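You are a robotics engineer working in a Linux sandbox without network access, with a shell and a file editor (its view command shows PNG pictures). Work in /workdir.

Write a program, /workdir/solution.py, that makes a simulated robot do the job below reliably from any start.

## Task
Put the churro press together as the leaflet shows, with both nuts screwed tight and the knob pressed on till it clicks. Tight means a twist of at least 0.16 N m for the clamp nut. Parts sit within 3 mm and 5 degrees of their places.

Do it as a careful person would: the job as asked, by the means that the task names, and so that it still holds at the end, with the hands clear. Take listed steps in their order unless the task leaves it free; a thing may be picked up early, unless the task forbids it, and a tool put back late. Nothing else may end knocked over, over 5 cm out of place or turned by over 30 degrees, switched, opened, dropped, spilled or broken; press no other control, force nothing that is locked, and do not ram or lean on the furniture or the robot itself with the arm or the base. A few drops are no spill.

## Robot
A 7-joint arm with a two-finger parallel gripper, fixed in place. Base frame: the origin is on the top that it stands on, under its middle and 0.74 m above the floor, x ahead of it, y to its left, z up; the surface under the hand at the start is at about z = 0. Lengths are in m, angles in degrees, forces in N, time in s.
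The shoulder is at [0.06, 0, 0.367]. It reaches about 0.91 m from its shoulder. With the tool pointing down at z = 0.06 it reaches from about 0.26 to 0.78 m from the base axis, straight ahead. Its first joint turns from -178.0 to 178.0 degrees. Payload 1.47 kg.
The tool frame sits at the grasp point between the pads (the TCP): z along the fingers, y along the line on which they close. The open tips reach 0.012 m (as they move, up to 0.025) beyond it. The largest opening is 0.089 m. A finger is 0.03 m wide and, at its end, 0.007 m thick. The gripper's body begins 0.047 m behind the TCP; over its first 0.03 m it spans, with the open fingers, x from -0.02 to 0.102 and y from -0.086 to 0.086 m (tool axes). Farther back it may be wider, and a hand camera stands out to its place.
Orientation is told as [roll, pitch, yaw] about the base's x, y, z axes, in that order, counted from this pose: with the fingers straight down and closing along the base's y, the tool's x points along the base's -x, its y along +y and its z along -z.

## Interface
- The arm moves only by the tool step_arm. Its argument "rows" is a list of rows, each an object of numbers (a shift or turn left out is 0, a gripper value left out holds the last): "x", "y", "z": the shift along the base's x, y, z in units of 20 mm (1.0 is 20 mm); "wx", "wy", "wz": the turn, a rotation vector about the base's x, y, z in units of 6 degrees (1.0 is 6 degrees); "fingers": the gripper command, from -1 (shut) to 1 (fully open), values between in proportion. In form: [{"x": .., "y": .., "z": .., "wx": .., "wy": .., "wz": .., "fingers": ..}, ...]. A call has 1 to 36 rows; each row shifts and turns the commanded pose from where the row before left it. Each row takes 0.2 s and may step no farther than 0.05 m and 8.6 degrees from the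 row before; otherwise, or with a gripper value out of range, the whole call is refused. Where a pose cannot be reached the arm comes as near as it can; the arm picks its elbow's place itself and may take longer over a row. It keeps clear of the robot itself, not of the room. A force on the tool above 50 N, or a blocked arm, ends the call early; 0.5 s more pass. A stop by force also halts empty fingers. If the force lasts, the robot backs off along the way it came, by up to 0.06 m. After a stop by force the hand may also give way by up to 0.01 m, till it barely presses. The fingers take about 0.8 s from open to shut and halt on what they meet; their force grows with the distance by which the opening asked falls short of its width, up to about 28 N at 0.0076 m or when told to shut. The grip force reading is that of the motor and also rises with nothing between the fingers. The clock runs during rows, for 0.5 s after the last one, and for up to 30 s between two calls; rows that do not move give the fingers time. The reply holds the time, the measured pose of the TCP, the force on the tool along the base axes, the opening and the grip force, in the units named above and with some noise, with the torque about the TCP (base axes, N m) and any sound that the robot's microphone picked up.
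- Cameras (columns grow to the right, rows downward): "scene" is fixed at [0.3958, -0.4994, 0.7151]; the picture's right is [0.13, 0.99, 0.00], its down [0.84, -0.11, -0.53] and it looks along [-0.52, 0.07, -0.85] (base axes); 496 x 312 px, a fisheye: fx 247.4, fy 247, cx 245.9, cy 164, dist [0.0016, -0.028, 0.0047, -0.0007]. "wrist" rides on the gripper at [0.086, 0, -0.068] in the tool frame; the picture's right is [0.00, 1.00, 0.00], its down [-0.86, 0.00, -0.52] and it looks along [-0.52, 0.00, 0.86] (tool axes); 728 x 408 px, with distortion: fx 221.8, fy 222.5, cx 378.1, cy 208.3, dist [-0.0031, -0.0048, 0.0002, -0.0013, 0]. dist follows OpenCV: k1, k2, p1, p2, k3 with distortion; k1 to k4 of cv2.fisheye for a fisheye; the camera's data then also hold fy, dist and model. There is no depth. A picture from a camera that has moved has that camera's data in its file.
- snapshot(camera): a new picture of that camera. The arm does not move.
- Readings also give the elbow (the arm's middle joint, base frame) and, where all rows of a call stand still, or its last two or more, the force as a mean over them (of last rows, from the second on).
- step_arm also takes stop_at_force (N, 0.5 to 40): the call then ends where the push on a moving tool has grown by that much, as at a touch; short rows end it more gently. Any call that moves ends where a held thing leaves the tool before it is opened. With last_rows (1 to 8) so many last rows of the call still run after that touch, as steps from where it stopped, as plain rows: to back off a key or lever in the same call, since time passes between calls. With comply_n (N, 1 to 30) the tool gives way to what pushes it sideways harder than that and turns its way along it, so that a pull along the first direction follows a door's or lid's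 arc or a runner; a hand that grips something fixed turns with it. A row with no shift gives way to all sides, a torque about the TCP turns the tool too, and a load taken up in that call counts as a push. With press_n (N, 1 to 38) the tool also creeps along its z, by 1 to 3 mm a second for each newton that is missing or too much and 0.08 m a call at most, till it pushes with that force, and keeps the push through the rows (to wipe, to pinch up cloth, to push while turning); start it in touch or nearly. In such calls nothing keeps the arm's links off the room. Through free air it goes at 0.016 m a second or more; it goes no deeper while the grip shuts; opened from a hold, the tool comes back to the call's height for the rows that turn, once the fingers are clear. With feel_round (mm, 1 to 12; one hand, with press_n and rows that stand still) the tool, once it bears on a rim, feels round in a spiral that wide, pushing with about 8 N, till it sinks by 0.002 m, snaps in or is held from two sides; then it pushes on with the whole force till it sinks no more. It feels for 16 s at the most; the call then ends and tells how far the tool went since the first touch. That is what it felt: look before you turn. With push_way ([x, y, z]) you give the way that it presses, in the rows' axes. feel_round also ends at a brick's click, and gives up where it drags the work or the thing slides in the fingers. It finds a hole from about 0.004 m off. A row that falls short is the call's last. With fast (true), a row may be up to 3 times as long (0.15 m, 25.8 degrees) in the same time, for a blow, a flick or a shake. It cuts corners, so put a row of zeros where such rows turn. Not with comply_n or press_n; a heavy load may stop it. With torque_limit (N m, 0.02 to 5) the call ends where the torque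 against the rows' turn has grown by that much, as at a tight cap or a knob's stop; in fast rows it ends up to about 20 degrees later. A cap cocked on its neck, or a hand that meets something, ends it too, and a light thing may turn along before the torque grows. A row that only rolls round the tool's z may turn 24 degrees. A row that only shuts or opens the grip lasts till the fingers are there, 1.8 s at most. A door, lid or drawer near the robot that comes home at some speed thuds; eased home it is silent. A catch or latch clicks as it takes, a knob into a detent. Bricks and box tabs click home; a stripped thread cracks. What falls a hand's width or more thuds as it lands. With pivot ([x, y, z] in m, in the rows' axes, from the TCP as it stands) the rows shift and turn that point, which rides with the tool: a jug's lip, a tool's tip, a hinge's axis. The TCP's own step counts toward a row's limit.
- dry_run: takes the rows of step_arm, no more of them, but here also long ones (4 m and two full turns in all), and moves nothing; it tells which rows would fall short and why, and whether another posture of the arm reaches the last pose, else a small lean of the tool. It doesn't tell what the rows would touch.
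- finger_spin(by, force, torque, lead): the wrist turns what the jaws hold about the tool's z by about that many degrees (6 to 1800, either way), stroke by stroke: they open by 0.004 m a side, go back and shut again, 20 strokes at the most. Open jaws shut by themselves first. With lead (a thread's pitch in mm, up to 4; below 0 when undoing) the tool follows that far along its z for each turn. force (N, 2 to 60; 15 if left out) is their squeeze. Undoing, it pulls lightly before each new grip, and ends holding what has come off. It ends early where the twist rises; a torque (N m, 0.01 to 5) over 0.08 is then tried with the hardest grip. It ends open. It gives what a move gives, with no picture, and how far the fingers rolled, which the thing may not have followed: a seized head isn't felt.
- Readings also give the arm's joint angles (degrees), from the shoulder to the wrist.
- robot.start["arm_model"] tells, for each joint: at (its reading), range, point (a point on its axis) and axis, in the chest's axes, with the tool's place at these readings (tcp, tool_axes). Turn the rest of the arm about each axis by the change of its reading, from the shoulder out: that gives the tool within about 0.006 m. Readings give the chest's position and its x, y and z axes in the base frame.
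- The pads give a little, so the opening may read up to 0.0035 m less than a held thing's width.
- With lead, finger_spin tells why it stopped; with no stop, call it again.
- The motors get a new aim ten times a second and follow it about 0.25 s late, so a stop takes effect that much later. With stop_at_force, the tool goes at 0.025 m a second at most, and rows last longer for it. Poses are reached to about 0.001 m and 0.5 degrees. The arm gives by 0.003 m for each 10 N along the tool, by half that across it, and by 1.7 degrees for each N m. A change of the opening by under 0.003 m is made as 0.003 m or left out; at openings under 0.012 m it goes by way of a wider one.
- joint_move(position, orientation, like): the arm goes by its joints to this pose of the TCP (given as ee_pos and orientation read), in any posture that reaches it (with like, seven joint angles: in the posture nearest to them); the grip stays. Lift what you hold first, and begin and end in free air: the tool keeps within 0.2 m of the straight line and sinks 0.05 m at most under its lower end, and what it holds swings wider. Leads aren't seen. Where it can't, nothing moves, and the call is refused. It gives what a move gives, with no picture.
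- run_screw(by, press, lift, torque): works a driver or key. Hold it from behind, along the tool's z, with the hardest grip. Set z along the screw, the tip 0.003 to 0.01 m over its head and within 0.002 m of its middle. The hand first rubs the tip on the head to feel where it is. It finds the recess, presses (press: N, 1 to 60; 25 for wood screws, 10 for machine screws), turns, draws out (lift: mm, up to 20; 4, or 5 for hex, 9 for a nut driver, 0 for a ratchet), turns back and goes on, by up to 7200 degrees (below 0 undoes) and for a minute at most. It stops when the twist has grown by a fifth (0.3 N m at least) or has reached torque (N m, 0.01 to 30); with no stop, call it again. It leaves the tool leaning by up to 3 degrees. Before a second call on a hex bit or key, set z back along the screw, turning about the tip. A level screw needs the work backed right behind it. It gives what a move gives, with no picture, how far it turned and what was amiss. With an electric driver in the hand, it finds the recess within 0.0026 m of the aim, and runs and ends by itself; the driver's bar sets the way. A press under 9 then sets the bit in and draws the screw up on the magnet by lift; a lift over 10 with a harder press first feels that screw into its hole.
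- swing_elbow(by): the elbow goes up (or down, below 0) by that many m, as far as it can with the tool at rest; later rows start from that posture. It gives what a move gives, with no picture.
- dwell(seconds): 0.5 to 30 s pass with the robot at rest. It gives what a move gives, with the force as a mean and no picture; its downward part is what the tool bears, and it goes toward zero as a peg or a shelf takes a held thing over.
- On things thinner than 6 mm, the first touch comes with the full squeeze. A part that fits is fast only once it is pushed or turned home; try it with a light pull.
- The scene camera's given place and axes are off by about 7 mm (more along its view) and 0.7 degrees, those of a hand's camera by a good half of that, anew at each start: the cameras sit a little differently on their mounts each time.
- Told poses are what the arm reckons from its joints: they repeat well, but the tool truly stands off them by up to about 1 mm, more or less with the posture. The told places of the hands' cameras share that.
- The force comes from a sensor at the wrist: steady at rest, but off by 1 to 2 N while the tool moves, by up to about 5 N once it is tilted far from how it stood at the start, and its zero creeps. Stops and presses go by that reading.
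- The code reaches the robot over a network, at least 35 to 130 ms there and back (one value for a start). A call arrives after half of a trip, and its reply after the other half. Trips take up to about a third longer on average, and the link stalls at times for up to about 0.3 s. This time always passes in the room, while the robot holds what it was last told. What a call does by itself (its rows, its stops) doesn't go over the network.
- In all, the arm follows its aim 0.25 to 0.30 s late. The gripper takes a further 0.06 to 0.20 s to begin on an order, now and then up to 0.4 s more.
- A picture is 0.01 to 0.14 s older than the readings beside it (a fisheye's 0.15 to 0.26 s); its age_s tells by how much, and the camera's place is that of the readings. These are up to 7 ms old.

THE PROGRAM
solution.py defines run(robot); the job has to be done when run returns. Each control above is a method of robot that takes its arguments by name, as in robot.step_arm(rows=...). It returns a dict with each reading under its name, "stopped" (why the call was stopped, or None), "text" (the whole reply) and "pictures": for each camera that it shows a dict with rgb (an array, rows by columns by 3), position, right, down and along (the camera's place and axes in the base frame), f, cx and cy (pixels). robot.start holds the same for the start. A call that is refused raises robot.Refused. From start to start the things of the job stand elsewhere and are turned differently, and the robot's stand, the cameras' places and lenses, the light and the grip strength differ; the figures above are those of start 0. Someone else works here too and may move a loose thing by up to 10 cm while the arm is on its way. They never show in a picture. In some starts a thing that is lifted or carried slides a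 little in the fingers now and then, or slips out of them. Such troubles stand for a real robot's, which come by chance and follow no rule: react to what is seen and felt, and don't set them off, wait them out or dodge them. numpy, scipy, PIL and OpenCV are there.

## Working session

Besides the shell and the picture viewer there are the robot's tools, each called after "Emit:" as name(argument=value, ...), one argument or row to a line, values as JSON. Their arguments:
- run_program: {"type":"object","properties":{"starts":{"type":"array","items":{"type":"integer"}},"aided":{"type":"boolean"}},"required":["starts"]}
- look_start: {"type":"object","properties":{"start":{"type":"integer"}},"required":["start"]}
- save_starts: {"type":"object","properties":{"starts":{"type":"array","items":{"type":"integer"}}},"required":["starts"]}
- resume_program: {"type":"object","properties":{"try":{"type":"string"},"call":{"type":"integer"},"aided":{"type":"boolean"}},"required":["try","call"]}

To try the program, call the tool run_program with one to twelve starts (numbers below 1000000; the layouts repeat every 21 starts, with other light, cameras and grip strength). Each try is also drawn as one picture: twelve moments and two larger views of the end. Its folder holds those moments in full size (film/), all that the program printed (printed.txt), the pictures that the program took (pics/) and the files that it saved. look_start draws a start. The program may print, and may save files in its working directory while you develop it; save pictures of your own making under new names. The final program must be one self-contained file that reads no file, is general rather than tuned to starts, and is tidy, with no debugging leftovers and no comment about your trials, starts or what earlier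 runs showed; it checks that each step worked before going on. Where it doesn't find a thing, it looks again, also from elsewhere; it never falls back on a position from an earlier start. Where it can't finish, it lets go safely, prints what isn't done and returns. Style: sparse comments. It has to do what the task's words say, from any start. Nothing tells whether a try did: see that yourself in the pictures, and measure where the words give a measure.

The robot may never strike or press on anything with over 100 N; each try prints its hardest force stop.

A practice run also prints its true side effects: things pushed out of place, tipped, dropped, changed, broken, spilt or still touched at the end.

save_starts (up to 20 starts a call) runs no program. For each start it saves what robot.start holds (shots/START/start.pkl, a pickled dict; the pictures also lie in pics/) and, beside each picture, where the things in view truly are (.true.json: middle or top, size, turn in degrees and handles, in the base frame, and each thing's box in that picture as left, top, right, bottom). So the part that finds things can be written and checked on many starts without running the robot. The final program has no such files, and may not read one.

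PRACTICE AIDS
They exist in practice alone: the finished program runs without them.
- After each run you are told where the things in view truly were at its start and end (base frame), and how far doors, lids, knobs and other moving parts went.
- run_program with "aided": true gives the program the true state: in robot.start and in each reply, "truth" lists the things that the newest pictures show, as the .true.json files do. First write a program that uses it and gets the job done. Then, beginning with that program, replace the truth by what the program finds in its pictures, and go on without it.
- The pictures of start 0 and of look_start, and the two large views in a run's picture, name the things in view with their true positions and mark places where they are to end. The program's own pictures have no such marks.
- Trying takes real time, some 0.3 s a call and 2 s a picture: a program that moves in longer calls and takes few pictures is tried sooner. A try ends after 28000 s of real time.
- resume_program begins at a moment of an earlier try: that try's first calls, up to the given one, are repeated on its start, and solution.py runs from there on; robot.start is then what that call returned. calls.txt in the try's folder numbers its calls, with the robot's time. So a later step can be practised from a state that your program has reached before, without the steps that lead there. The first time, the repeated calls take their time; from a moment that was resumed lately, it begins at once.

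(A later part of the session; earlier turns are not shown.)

```bash
cd /workdir; cat src/e_table.py src/g_hand.py
```

```text
# ---------------------------------------------------------------- what lies where

LOOSE = ['pan', 'bar', 'plate', 'holder', 'nozzle', 'knob', 'ring', 'collar', 'barrel', 'plunger',
         'first nut', 'second nut']
LEAFLET_DEPTH, LEAFLET_TOP, LEAFLET_LEAN = 0.193, 0.265, 0.15
IN_REST, ON_STAND = 0.004, 0.011  # how high the nozzle hangs in its rest, and a part lies on or against the stand
SURE, THIN_RIMS = 0.42, {'barrel': 0.2, 'rest': 0.12}  # the least scores of a match
MOUNT_CORNERS = np.array([[x, y, z] for x in (-0.14, 0.14) for y in (-0.13, 0.21) for z in (0.07, 0.1)])


def sure(name):
    return THIN_RIMS.get(name, SURE)


def columns_of(name, pose):
    if name == 'leaflet':
        return [column(pose, (0.217, (LEAFLET_DEPTH - back) / 2), LEAFLET_TOP * min(1, (back + 0.02) / LEAFLET_LEAN),
                       at=(0, (LEAFLET_DEPTH + back) / 2)) for back in np.arange(0, LEAFLET_LEAN, 0.02)]
    if upright(pose):
        bottom = pose[2, 3] if pose[2, 3] > 0.05 else -1.0
        return [column(pose, solid.half, pose[2, 3] + solid.top, solid.corner, (solid.at, 0), bottom)
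                for solid in sorted(shape(name).solids, reverse=True)]
    level = flat(0, 0, yaw_of(pose))
    hulls = [apply(inverse(level) @ pose, hull) for hull in shape(name).hulls]
    return [column(level, np.ptp(hull[:, :2], axis=0) / 2, hull[:, 2].max(), at=hull[:, :2].mean(axis=0))
            for hull in hulls]


def all_columns(things, but=None):
    return [one for name, pose in things.items() if name != but for one in columns_of(name, pose)]


def near(pose, reach):
    return lambda points: np.linalg.norm(points - pose[:2, 3], axis=-1) < reach


def turned_like(name, pose, other):
    """The same place of an upright part, turned as nearly like the other pose as its shape allows."""
    turn = wrap(2 * (yaw_of(pose) - yaw_of(other))) / 2 * shape(name).long
    return flat(*pose[:2, 3], yaw_of(other) + turn, other[2, 3] * upright(other))


def overturned(view, name, pose, before):
    """Whether the pan or a nut shows its underside; where a slanted view cannot tell, the earlier finding stands."""
    if name == 'pan' and contrast(view, PAN_MOUTH, pose) < 3.5:
        return True
    if view.hand[2, 2] > -0.99:
        return kind(name) in ('pan', 'nut') and tilt_of(before) > 3
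    return kind(name) == 'nut' and contrast(view, NUT_BOSS, pose) > 2.8


class Table:
    """The table top, the wall behind it and the things that stand on it."""

    def __init__(self):
        self.top = None
        self.wall = []
        self.things = {}
        self.fitted = {}
        self.false_leads = []

    def obstacles(self, but=None, wall_back=0.0):
        walls = [[*wall[:4], wall[4] - wall_back, *wall[5:]] for wall in self.wall]
        return walls + all_columns({**self.things, **self.fitted}, but)

    def on_stand(self, name, pose):
        base = columns_of('stand', self.things['stand'])[0]
        return outside(apply(pose, shape(name).points)[:, :2], base).min() < -0.004

    def askew(self, name):
        """Whether a part that looks upright lies on the stand, where it may well lean."""
        return upright(self.things[name]) and self.on_stand(name, self.things[name])

    def map(self, views, middle, reach):
        blind = [MOUNT_CORNERS]
        if 'leaflet' in self.things:
            corners = [[x, y, z] for x in (-0.215, 0.215)
                       for y, z in ((-0.004, 0), (LEAFLET_DEPTH, 0), (LEAFLET_LEAN, LEAFLET_TOP + 0.008))]
            blind.append(apply(self.things['leaflet'], corners))
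        if 'stand' in self.things:
            blind += [apply(self.things['stand'], post) for post in shape('stand').hulls[1:]]
        blind += [apply(pose, hull) for name, pose in self.fitted.items() for hull in shape(name).hulls]
        return Map(views, middle, reach, blind)

    def doubt(self, name):
        """Counts a vain try at the part's spot; after three the spot is ruled out."""
        spot = frame(shape(name).middle(self.things[name]))
        self.false_leads.append((name, spot))
        if self.doubts(name, spot[:2, 3]) > 2:
            del self.things[name]

    def doubts(self, name, points):
        return sum(near(spot, 0.03)(points) for other, spot in self.false_leads if other == name)

    def forget_doubts(self):
        """Gives the spots that were ruled out another chance; False if there are none."""
        leads, self.false_leads = self.false_leads, []
        return bool(leads)

    def room_for(self, name, also_on=None):
        """Tells for points whether the part's middle could be there."""
        def allowed(points):
            free = (outside(points, self.top) < -0.01) & near(frame(SHOULDER), 0.92)(points)
            for other, pose in self.things.items():
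                if other not in (name, also_on) and {name, other} != {'rest', 'nozzle'}:
                    free &= outside(points, columns_of(other, pose)[0]) > 0.6 * shape(name).half[1]
            for foot in (pillar(flat(0, 0), 0.125, 0), column(flat(-0.2, 0.04), (0.32, 0.15), 0)):
                free &= outside(points, foot) > 0.01
            return free & (self.doubts(name, points) < 3)
        return allowed

    def find_room(self, views):
        whole = Map(views, (0.45, 0), 0.95)
        share, seen = whole.layer('wood', 0)
        wood = cv2.morphologyEx(np.uint8(share > 0.55), cv2.MORPH_OPEN, np.ones((11, 11)))
        _, labels, stats, _ = cv2.connectedComponentsWithStats(wood)
        if len(stats) < 2:
            raise Failed('the table is not in view')
        points = whole.grid[labels == 1 + stats[1:, cv2.CC_STAT_AREA].argmax()]
        middle, size, degrees = cv2.minAreaRect(np.float32(points))
        top = flat(*middle, np.radians(degrees))
        self.top = column(top, np.array(size) / 2, 0)

        # The leaflet leans at one side of the table, with the wall behind it.
        pale = whole.layer('pale', 0)[0] * (outside(whole.grid, self.top) < -0.02)
        patch = cv2.blur(np.float32(pale), (61, 61))
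        spot = apply(inverse(top), [*whole.grid[np.unravel_index(patch.argmax(), patch.shape)], 0])
        across = int(size[1] < size[0])
        back = top @ flat(0, 0, across * np.pi / 2 + (spot[across] < 0) * np.pi) @ flat(size[across] / 2, 0, -np.pi / 2)
        self.wall = [column(back, (2, 0.5), 2, at=(0, 0.495))]
        along = np.linspace(-0.206, 0.206, 41)
        probes = np.array([[x, y, 0] for y in (0.008, -0.008) for x in along]
                          + [[x, 0.006, 0] for x in np.r_[0.215:0.28:0.01, -0.215:-0.28:-0.01]])
        signs = np.r_[np.ones(41), -np.ones(len(probes) - 41)]
        covered = (0.5 - share) * seen.clip(0, 1)
        spot_x = apply(inverse(back) @ top, spot)[0]
        choices = [back @ flat(spot_x + x, y - LEAFLET_DEPTH, turn) for x in np.arange(-0.26, 0.26, 0.005)
                   for y in np.arange(-0.06, 0.03, 0.005) for turn in np.radians(np.arange(-4, 4.1, 2))]
        cells = (np.array([apply(pose, probes)[:, :2] for pose in choices]) - whole.corner) / CELL
        self.things['leaflet'] = choices[(sample(covered, cells) @ signs).argmax()]

    def find(self, views, names):
        """Looks for these things afresh; gives the names of those that it did not find."""
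        area, missing = self.map(views, (0.42, 0), 0.85), []
        for name in names:
            self.things.pop(name, None)
        for name in names:
            score, pose = area.find(name, self.room_for(name))
            if score > sure(name):
                self.things[name] = pose
            else:
                missing.append(name)
        return missing

    def toppled(self, views, name, spot):
        """How well the part matches at the spot, and its pose if it lies toppled there."""
        part, allowed = shape(name), self.room_for(name, 'stand')
        area, close = self.map(views, spot, 0.045 + part.height), near(frame(spot), 0.03 + part.height / 2)
        results = []
        for lift in (0.0, ON_STAND):
            results.append(area.study(name, lambda at: close(at) & allowed(at), lift))
            if not self.on_stand(name, results[0][1]):
                break
        score, pose = max(results, key=lambda result: result[0])
        return score, None if upright(pose) or score < 0.52 else pose

    def find_again(self, views, name, middle=(0.42, 0), reach=0.85):
        """Looks for a part that has moved and may have toppled; True if it is found."""
        self.things.pop(name, None)
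        area, results = self.map(views, middle, reach), []
        score, pose = area.find(name, self.room_for(name))
        if score > sure(name):
            self.things[name] = pose
        if len(shape(name).tilts) > 1 and (score < SURE or name == 'plunger'):  # its disc shows however it lies
            patches = area.layer(shape(name).flank, 0.015)[0] * self.room_for(name, 'stand')(area.grid)
            patches = cv2.GaussianBlur(patches, (0, 0), 0.6 * shape(name).half[0] / CELL)
            while len(results) < 5 and patches.max() > 0.3:
                spot = area.grid[np.unravel_index(patches.argmax(), patches.shape)]
                patches[near(frame(spot), 0.06)(area.grid)] = 0
                results.append(self.toppled(views, name, spot))
            pose = max(results, key=lambda result: result[0], default=(0, None))[1]
            if pose is not None:
                self.things[name] = pose
        if name not in self.things:
            area = self.map(views, self.things['stand'][:2, 3], 0.3)
            score, pose = area.find(name, self.room_for(name, 'stand'), ON_STAND)
            if score > 0.8 * sure(name) and self.on_stand(name, pose):
                self.things[name] = pose
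        return name in self.things

    def refresh(self, views):
        """Follows the upright loose things that these views show."""
        for name in LOOSE:
            pose = self.things.get(name)
            if pose is None or not upright(pose) or self.askew(name):
                continue
            if min(gap(view.hand, pose) for view in views) > 0.3:
                continue
            area = self.map(views, pose[:2, 3], 0.14 + shape(name).half[0])
            if area.covers(name, pose) > 0.85:
                here, there = area.find(name, near(pose, 0.012)), area.find(name, self.room_for(name))
                score, found = there if there[0] > here[0] + 0.2 else here
                if score > 1.2 * sure(name):
                    self.things[name] = turned_like(name, found, pose)

    def locate_upright(self, view, name):
        part, pose = shape(name), self.things[name]
        pose = pose if upright(pose) else flat(*part.middle(pose)[:2], yaw_of(pose))
        score, found = self.map([view], pose[:2, 3], 0.04 + part.half[0]).find(name, near(pose, 0.02), pose[2, 3])
        if score < sure(name) * (0.6 if self.askew(name) else 1):
            return None, 0.0
        fits = []
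        for guess in (pose, turned_like(name, found, pose)):
            guess = best_placed(view, part.edges, around(guess, 0.008))
            if name == 'nozzle':
                lifted = fit([view], part.edges, guess, [0.005, 0.005, 0.005, 0, 0, 0], reaches=(4, 3, 2))[0]
                guess = flat(*lifted[:2, 3], heading(pose), IN_REST * (lifted[2, 3] > IN_REST / 2))
            fits.append(fit([view], part.edges, guess, [0.005, 0.005, 0, 0, 0, 0.06 * part.long], reaches=(4, 3, 2, 1.5)))
        return max(fits, key=lambda result: result[1])

    def locate(self, views, name):
        """The exact pose of a thing from close by, or None if it is not about where it was."""
        part, before = shape(name), self.things[name]
        pose, share = self.locate_upright(views[-1], name)
        if share < 0.88 and len(part.tilts) > 1:
            lying = self.toppled(views, name, part.middle(before)[:2])[1]
            if lying is not None:
                return lying @ flat(0, 0, yaw_of(lying) - yaw_of(before)) if tilt_of(lying) > 3 else lying
        if share < 0.35:
            return before if pose is not None and self.askew(name) else None
        if overturned(views[-1], name, pose, before):
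            return part.resting(pose[:2, 3], yaw_of(pose), np.pi)
        return pose

    def gripped(self, view, name, grasp):
        """The pose of a part that the fingers have closed on and centred; None for a long one not seen there."""
        closing = grasp.hand[:3, 1]
        pose = shifted(self.things[name], closing * (closing @ (view.hand[:3, 3] - grasp.hand[:3, 3])))
        if not upright(pose) or self.askew(name) or abs(closing[2]) > 0.15:  # slanted pads tip it
            return pose
        found, share = fit([view], shape(name).edges, pose, [0.0004, 0.002, 0.0015, 0, 0, 0.03 * shape(name).long],
                           flat(*pose[:2, 3], yaw_of(grasp.hand)), reaches=(4, 3, 2, 1.5))
        return found if share > 0.3 else None if shape(name).long else pose

# ---------------------------------------------------------------- fetching parts

SURVEY = [(-80, 0.33, 0), (-62, 0.38, 33), (-22, 0.38, 33), (0, 0.33, 0), (22, 0.38, 33), (62, 0.38, 33), (80, 0.33, 0)]
HIGH = 0.42
EVERYTHING = ['stand'] + LOOSE[:-2] + ['rest'] + LOOSE[-2:]
SEAT_SPREAD = [0.003, 0.003, 0.004, 0.007, 0.007, 0.007]


class Lost(Failed):
    """A part is nowhere to be seen."""


class Fetcher:
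    """Finds parts, takes them and keeps track of how they sit in the fingers."""

    def __init__(self, robot):
        self.arm, self.table = Arm(robot), Table()
        self.camera = Camera(inverse(self.arm.pose) @ told_pose(robot.start['pictures']['wrist']))
        self.name = self.grip = self.held = self.held_view = None
        self.vain_drag = np.zeros(3)

    @property
    def stand(self):
        return self.table.things['stand']

    def look(self):
        return View(self.arm.robot.snapshot(camera='wrist')['pictures']['wrist'], self.arm.opening, self.camera)

    def cross(self, poses):
        for batch in stages(poses):
            if not self.arm.follow(batch, still=batch[-1] is poses[-1]):
                if self.arm.bumped:
                    raise Failed('the arm met something on its way')
                self.arm.straighten()
                reached = np.argmin([np.linalg.norm(pose - self.arm.aim) for pose in batch])
                if not self.arm.follow(batch[reached:], still=1):
                    raise Failed('the arm did not get where it should')
            self.arm.straighten()

    def way_to(self, pose, lowest=0.0):
        """The poses across to above the pose, with a load as low as may be, and those down to it; or None."""
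        arm, obstacles = self.arm, self.table.obstacles()
        load = placed(self.held, shape(self.name).spheres) if arm.holding else None
        legs = way(arm.aim, pose, arm.opening, obstacles, load, lowest)
        if legs is None:
            return None
        up, across, down = legs
        low = arm.holding and across and not lowest and kept_low(arm.aim, across, arm.opening, obstacles, load)
        return low if low and not wrings(low) and arm.can_follow(low, arm.opening) else up + across, down

    def descend(self, poses):
        if not self.arm.follow(poses, still=1, stop_at_force=6):
            raise Failed('the arm met something on its way down')

    def go(self, pose, lowest=0.0):
        legs = self.way_to(pose, lowest)
        if legs is None:
            raise Failed('the arm has no clear way')
        self.cross(legs[0])
        self.descend(legs[1])

    def rise(self):
        """Takes the empty hand up above the work, points it down, opens it and brings the elbow up."""
        arm = self.arm
        arm.aim = arm.pose
        for _ in range(3):
            if arm.lift(np.clip(HIGH - arm.aim[2, 3], 0, 0.05), 0.012) or arm.bumped:
                break
            roomier = (from_polar(to_polar(arm.aim)[0], 0.4, 0) - arm.aim)[:2, 3]
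            arm.move(shifted(arm.aim, capped(roomier, 0.008)), 0.004, stop_at_force=3)
        azimuth, radius, height, _, _, roll = to_polar(arm.aim)
        top = within_reach([azimuth, max(radius, 0.33), max(height, HIGH), 0, 0, roll])
        if not arm.follow(sum(route(arm.aim, top, HIGH), [])) and not arm.bumped:
            arm.brushed |= height < 0.3
            arm.repose(top)
        arm.grip(FULL_OPEN)
        arm.straighten()

    def survey(self, turn=0):
        views = []
        for azimuth, radius, lean in SURVEY[::1 if to_polar(self.arm.aim)[0] < 0 else -1]:
            pose = from_polar(np.radians(azimuth + turn), radius, HIGH, np.radians(lean), 0, np.radians(3 * turn))
            self.cross(sum(route(self.arm.aim, pose, HIGH, 0.38), []))
            views.append(self.look())
        return views

    def get_bearings(self):
        arm = self.arm
        arm.grip(FULL_OPEN)
        arm.lift(max(0.0, HIGH - arm.aim[2, 3]), 0.04)
        arm.repose(from_polar(to_polar(arm.aim)[0], 0.35, HIGH))
        views = self.survey()
        self.camera.balance(views)
        self.table.find_room(views)
        if self.table.find(views, ['stand']):
            views += self.survey(turn=14)
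            if self.table.find(views, ['stand']):
                raise Failed('the stand is not to be seen')
        self.table.find(views, EVERYTHING)
        views += self.views_of(self.stand)
        self.measure_stand(views, SEAT_SPREAD)
        self.table.find(views, EVERYTHING[1:])

    def views_of(self, spot):
        hands = [spot @ flat(0, 0, turn, 0.31) @ frame([0], DOWN) for turn in np.radians([50, 130, 230, 310])]
        hands = [hand for hand in hands if room(hand, self.arm.opening, self.table.obstacles()) > 0]
        views = []
        for hand in sorted(hands, key=lambda hand: to_polar(hand)[5]):
            self.go(hand)
            views.append(self.look())
        return views

    def measure_stand(self, views, seat_spread=None):
        if not views:
            return
        edges = shape('stand').edges
        pose, _ = fit(views, edges[edges[:, 2] == BASE_TOP], self.stand, [0.01, 0.01, 0, 0, 0, 0.05],
                      reaches=(9, 6, 4), seat_spread=seat_spread)
        pose, _ = fit(views, edges, pose, [0.01, 0.01, 0.002, 0, 0, 0.05], reaches=(5, 3, 2, 1.5), seat_spread=seat_spread)
        self.table.things['stand'] = flat(*pose[:2, 3], heading(pose))

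    def follow_stand(self):
        before, fitted = self.stand, self.table.fitted
        self.rise()
        self.arm.brushed = False
        views = self.views_of(before)
        score, found = Map(views, before[:2, 3], 0.32).find('stand', near(before, 0.17))
        found = turned_like('stand', found, before)
        if score > 0.6 * SURE and gap(found, before) + 0.1 * abs(wrap(heading(found) - heading(before))) > 0.012:
            self.table.things['stand'] = found
            views += self.views_of(found)
        self.measure_stand(views)
        for name in fitted:
            fitted[name] = self.stand @ inverse(before) @ fitted[name]

    def search(self, name):
        self.rise()
        for turn in (14, -14, 0):
            views = self.survey(turn) + (self.views_of(self.stand) if turn <= 0 else [])
            self.table.refresh(views)
            if self.table.find_again(views, name):
                return True
        return False

    def approach(self, hand, opening):
        """The poses up, across and down to just short of the hand pose; None if the arm cannot get there."""
        legs = way(self.arm.aim, backed(hand), opening, self.table.obstacles(), lowest=0.27)
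        return legs if legs and self.arm.can_follow(sum(legs, []) + [hand], opening) else None

    def choose_grasp(self, name, missed):
        """The best grasp that the arm can reach; after a second miss, one unlike those that have missed."""
        table = self.table
        choices = grasps(name, table.things[name], table.obstacles(but=name))
        choices.sort(key=lambda grasp: sum(np.linalg.norm(grasp.hand - hand) < 0.5 for hand in missed[1:]))
        for grasp in choices[:40]:
            if legs := self.approach(grasp.hand, grasp.grip.width + grasp.grip.spare):
                return grasp._replace(direct=grasp.direct and not table.askew(name)), legs
        return None

    def drag(self, name):
        """Draws a part that cannot be taken where it lies into the open, with the shut fingertips."""
        arm, table, pose = self.arm, self.table, self.table.things[name]
        shift = self.vain_drag = way_into_open(name, pose, table, self.vain_drag)
        hands = pressings(name, pose, shift, table.obstacles(but=name, wall_back=0.01))[:16]
        hand, legs = next(((hand, legs) for hand in hands if (legs := self.approach(hand, 0))), (None, None))
        table.doubt(name)
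        if not legs:
            table.things.pop(name, None)
            raise Failed(f'there is no room to take the {name}')
        self.cross(legs[0] + legs[1])
        arm.grip(0)
        self.descend(legs[2] + [backed(hand, 0.035)])
        tips = lowest_of(placed(hand, finger_spheres(0)))
        way_in = [hand, raised(hand, -0.6 * tips)] if rolls(name, pose) else [backed(hand, -0.02)]
        if all(arm.move(step, 0.003, stop_at_force=3) for step in way_in):
            arm.move(shifted(arm.aim, shift), 0.004, stop_at_force=6)
        else:
            arm.move(shifted(arm.aim, shift), 0.0031, press_n=5, push_way=[0, 0, -1], stop_at_force=15)
        arm.move(backed(arm.aim), 0.015)
        self.rise()
        azimuth, radius = to_polar(shifted(pose, shift / 2))[:2]
        views = self.views_of(flat(*from_polar(azimuth, np.clip(radius, 0.25, 0.6), 0)[:2, 3], azimuth))
        if table.find_again(views, name, pose[:2, 3], 0.25) and gap(table.things[name], pose) > 0.02:
            self.vain_drag = np.zeros(3)

    def hover_over(self, name, missed):
        """Brings the open fingers over the part; gives the grasp, or None if it does not lie as expected."""
        arm, table = self.arm, self.table
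        if not (name in table.things or self.search(name) or table.forget_doubts() and self.search(name)):
            raise Lost(f'the {name} is not to be seen')
        if arm.drift > 12:
            self.rise()
        planned_at = table.things[name]
        choice = table.doubts(name, shape(name).middle(planned_at)[:2]) != 2 and self.choose_grasp(name, missed)
        if not choice:
            return self.drag(name)
        grasp, (up, across, down) = choice
        opening = grasp.grip.width + grasp.grip.spare
        self.cross(up + across)
        views = [self.look()]
        table.refresh(views)
        if gap(table.things[name], planned_at) > 0.015 or room(backed(grasp.hand), opening, table.obstacles()) < -0.01:
            return None
        arm.grip(opening)
        self.descend(down)
        views.append(self.look())
        pose = table.locate(views, name)
        if pose is not None:
            table.things[name] = pose
            hand, turn = pose @ inverse(planned_at) @ grasp.hand, wrap(yaw_of(pose) - yaw_of(planned_at))
            level = abs(pose - planned_at)[2, 3] < ON_STAND / 2 or not upright(pose)
            alike = level and abs(tilt_of(pose) - tilt_of(planned_at)) < 0.1
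            if alike and abs(turn) < 0.5 and room(hand, opening, table.obstacles(but=name)) > -0.008:
                return grasp._replace(hand=hand)
            if alike and 0.5 < abs(turn) < 1.1:  # a small part's turn reads differently from different sides
                pivot = frame(shape(name).middle(pose))
                table.things[name] = pivot @ flat(0, 0, -turn / 2) @ inverse(pivot) @ pose
        arm.follow(down[::-1] + (up + across)[-1:])
        if pose is None:
            missed.append(grasp.hand)
            table.doubt(name)
            arm.grip(FULL_OPEN)
            table.find_again([views[-1], self.look()], name, planned_at[:2, 3], 0.25)
        return None

    def close_on(self, name, grasp):
        arm, grip, empty = self.arm, grasp.grip, False
        arm.move(backed(grasp.hand, 0.045))
        arm.aim = arm.pose
        there = arm.move(grasp.hand, 0.004, still=1, stop_at_force=4)
        short = (arm.aim - grasp.hand)[2, 3]
        if there or not grasp.direct and short < (BASE_TOP if self.table.askew(name) else 0.009) and arm.lift(0.0007):
            arm.grip(grip.width - (0.004 if name == 'ring' else 0.012))
            view = self.look()
            pose = self.table.gripped(view, name, grasp) if arm.grips(grip.width) else None
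            if pose is not None:
                self.name, self.grip, self.held, self.held_view = name, grip, inverse(view.hand) @ pose, view
                del self.table.things[name]
                arm.holding = True
                self.lift_clear()
                return True
            empty = arm.opening < grip.width
            arm.grip(grip.width + grip.spare)
        if empty or self.table.askew(name):
            self.table.doubt(name)
        arm.move(backed(grasp.hand))
        return False

    def lift_clear(self):
        arm, load = self.arm, placed(self.held, shape(self.name).spheres)
        low = raised(arm.aim, 0.022)
        shift = way_out(low, arm.opening, load, self.table)
        poses = [low, shifted(low, shift), raised(shifted(low, shift), 0.023)]
        arm.follow([pose for a, b in zip([arm.aim] + poses, poses) for pose in between(a, b, 0.012)])

    def check_held(self):
        """Measures anew how the part sits in the fingers; True if it has slid."""
        view, edges = self.look(), shape(self.name).edges
        before = self.held_view.hand @ self.held
        if unmoved(self.held_view, view, edges, before):
            return False
        bias = inverse(fit_held(self.held_view, edges, before, STRAIGHT)[0]) @ before
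        expected = view.hand @ self.held @ inverse(bias)
        pose, share = slid_to(view, edges, expected)
        held = inverse(view.hand) @ pose @ bias
        slid = share > 0.3 and abs(apply(held, edges[:, :3]) - apply(self.held, edges[:, :3])).max() > 0.001
        if slid:
            self.held, self.held_view = held, view
        return slid

    def let_go(self):
        self.arm.holding = False
        self.arm.grip(self.grip.width + self.grip.spare)

    def spot_for_held(self, lowest):
        arm, opening = self.arm, self.grip.width + self.grip.spare
        for _, setting in settings(self.name, arm.aim @ self.held, arm.aim, self.grip.width)[:9:2]:
            for hand in islice(resting_places(self.name, self.held, setting, arm.aim, opening, self.table), 8):
                legs = self.way_to(raised(hand, 0.025), lowest)
                if legs and arm.can_follow(sum(legs, []) + [hand], arm.opening):
                    return hand, legs
        raise Failed(f'there is no room to put the {self.name} down')

    def set_down(self, lowest=0.0):
        """Puts the held part down at a free spot, as nearly upright as the hand can bring it."""
        arm, part = self.arm, shape(self.name)
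        hand, (across, down) = self.spot_for_held(lowest)
        self.cross(across)
        if arm.follow(down, stop_at_force=4) and arm.move(raised(hand, 0.006), 0.003, stop_at_force=2):
            arm.move(raised(hand, -0.003), 0.0007, stop_at_force=1.5)
        pose = arm.pose @ self.held
        tilt = min(part.tilts, key=lambda tilt: abs(tilt - tilt_of(pose)))
        yaw = yaw_of(pose) if upright(pose) else np.arctan2(pose[1, 2], pose[0, 2])
        self.table.things[self.name] = part.resting(part.middle(pose), yaw, tilt)
        self.let_go()
        arm.rest()
        arm.move(backed(arm.aim), 0.015)

    def take(self, name):
        missed = []
        for _ in range(12):
            if self.arm.brushed:
                self.follow_stand()
            grasp = self.hover_over(name, missed)
            if grasp is None:
                continue
            if not self.close_on(name, grasp):
                missed.append(grasp.hand)
            elif grasp.direct and not self.arm.brushed:
                return
            else:
                self.set_down()
        raise Failed(f'the {name} could not be taken')
```

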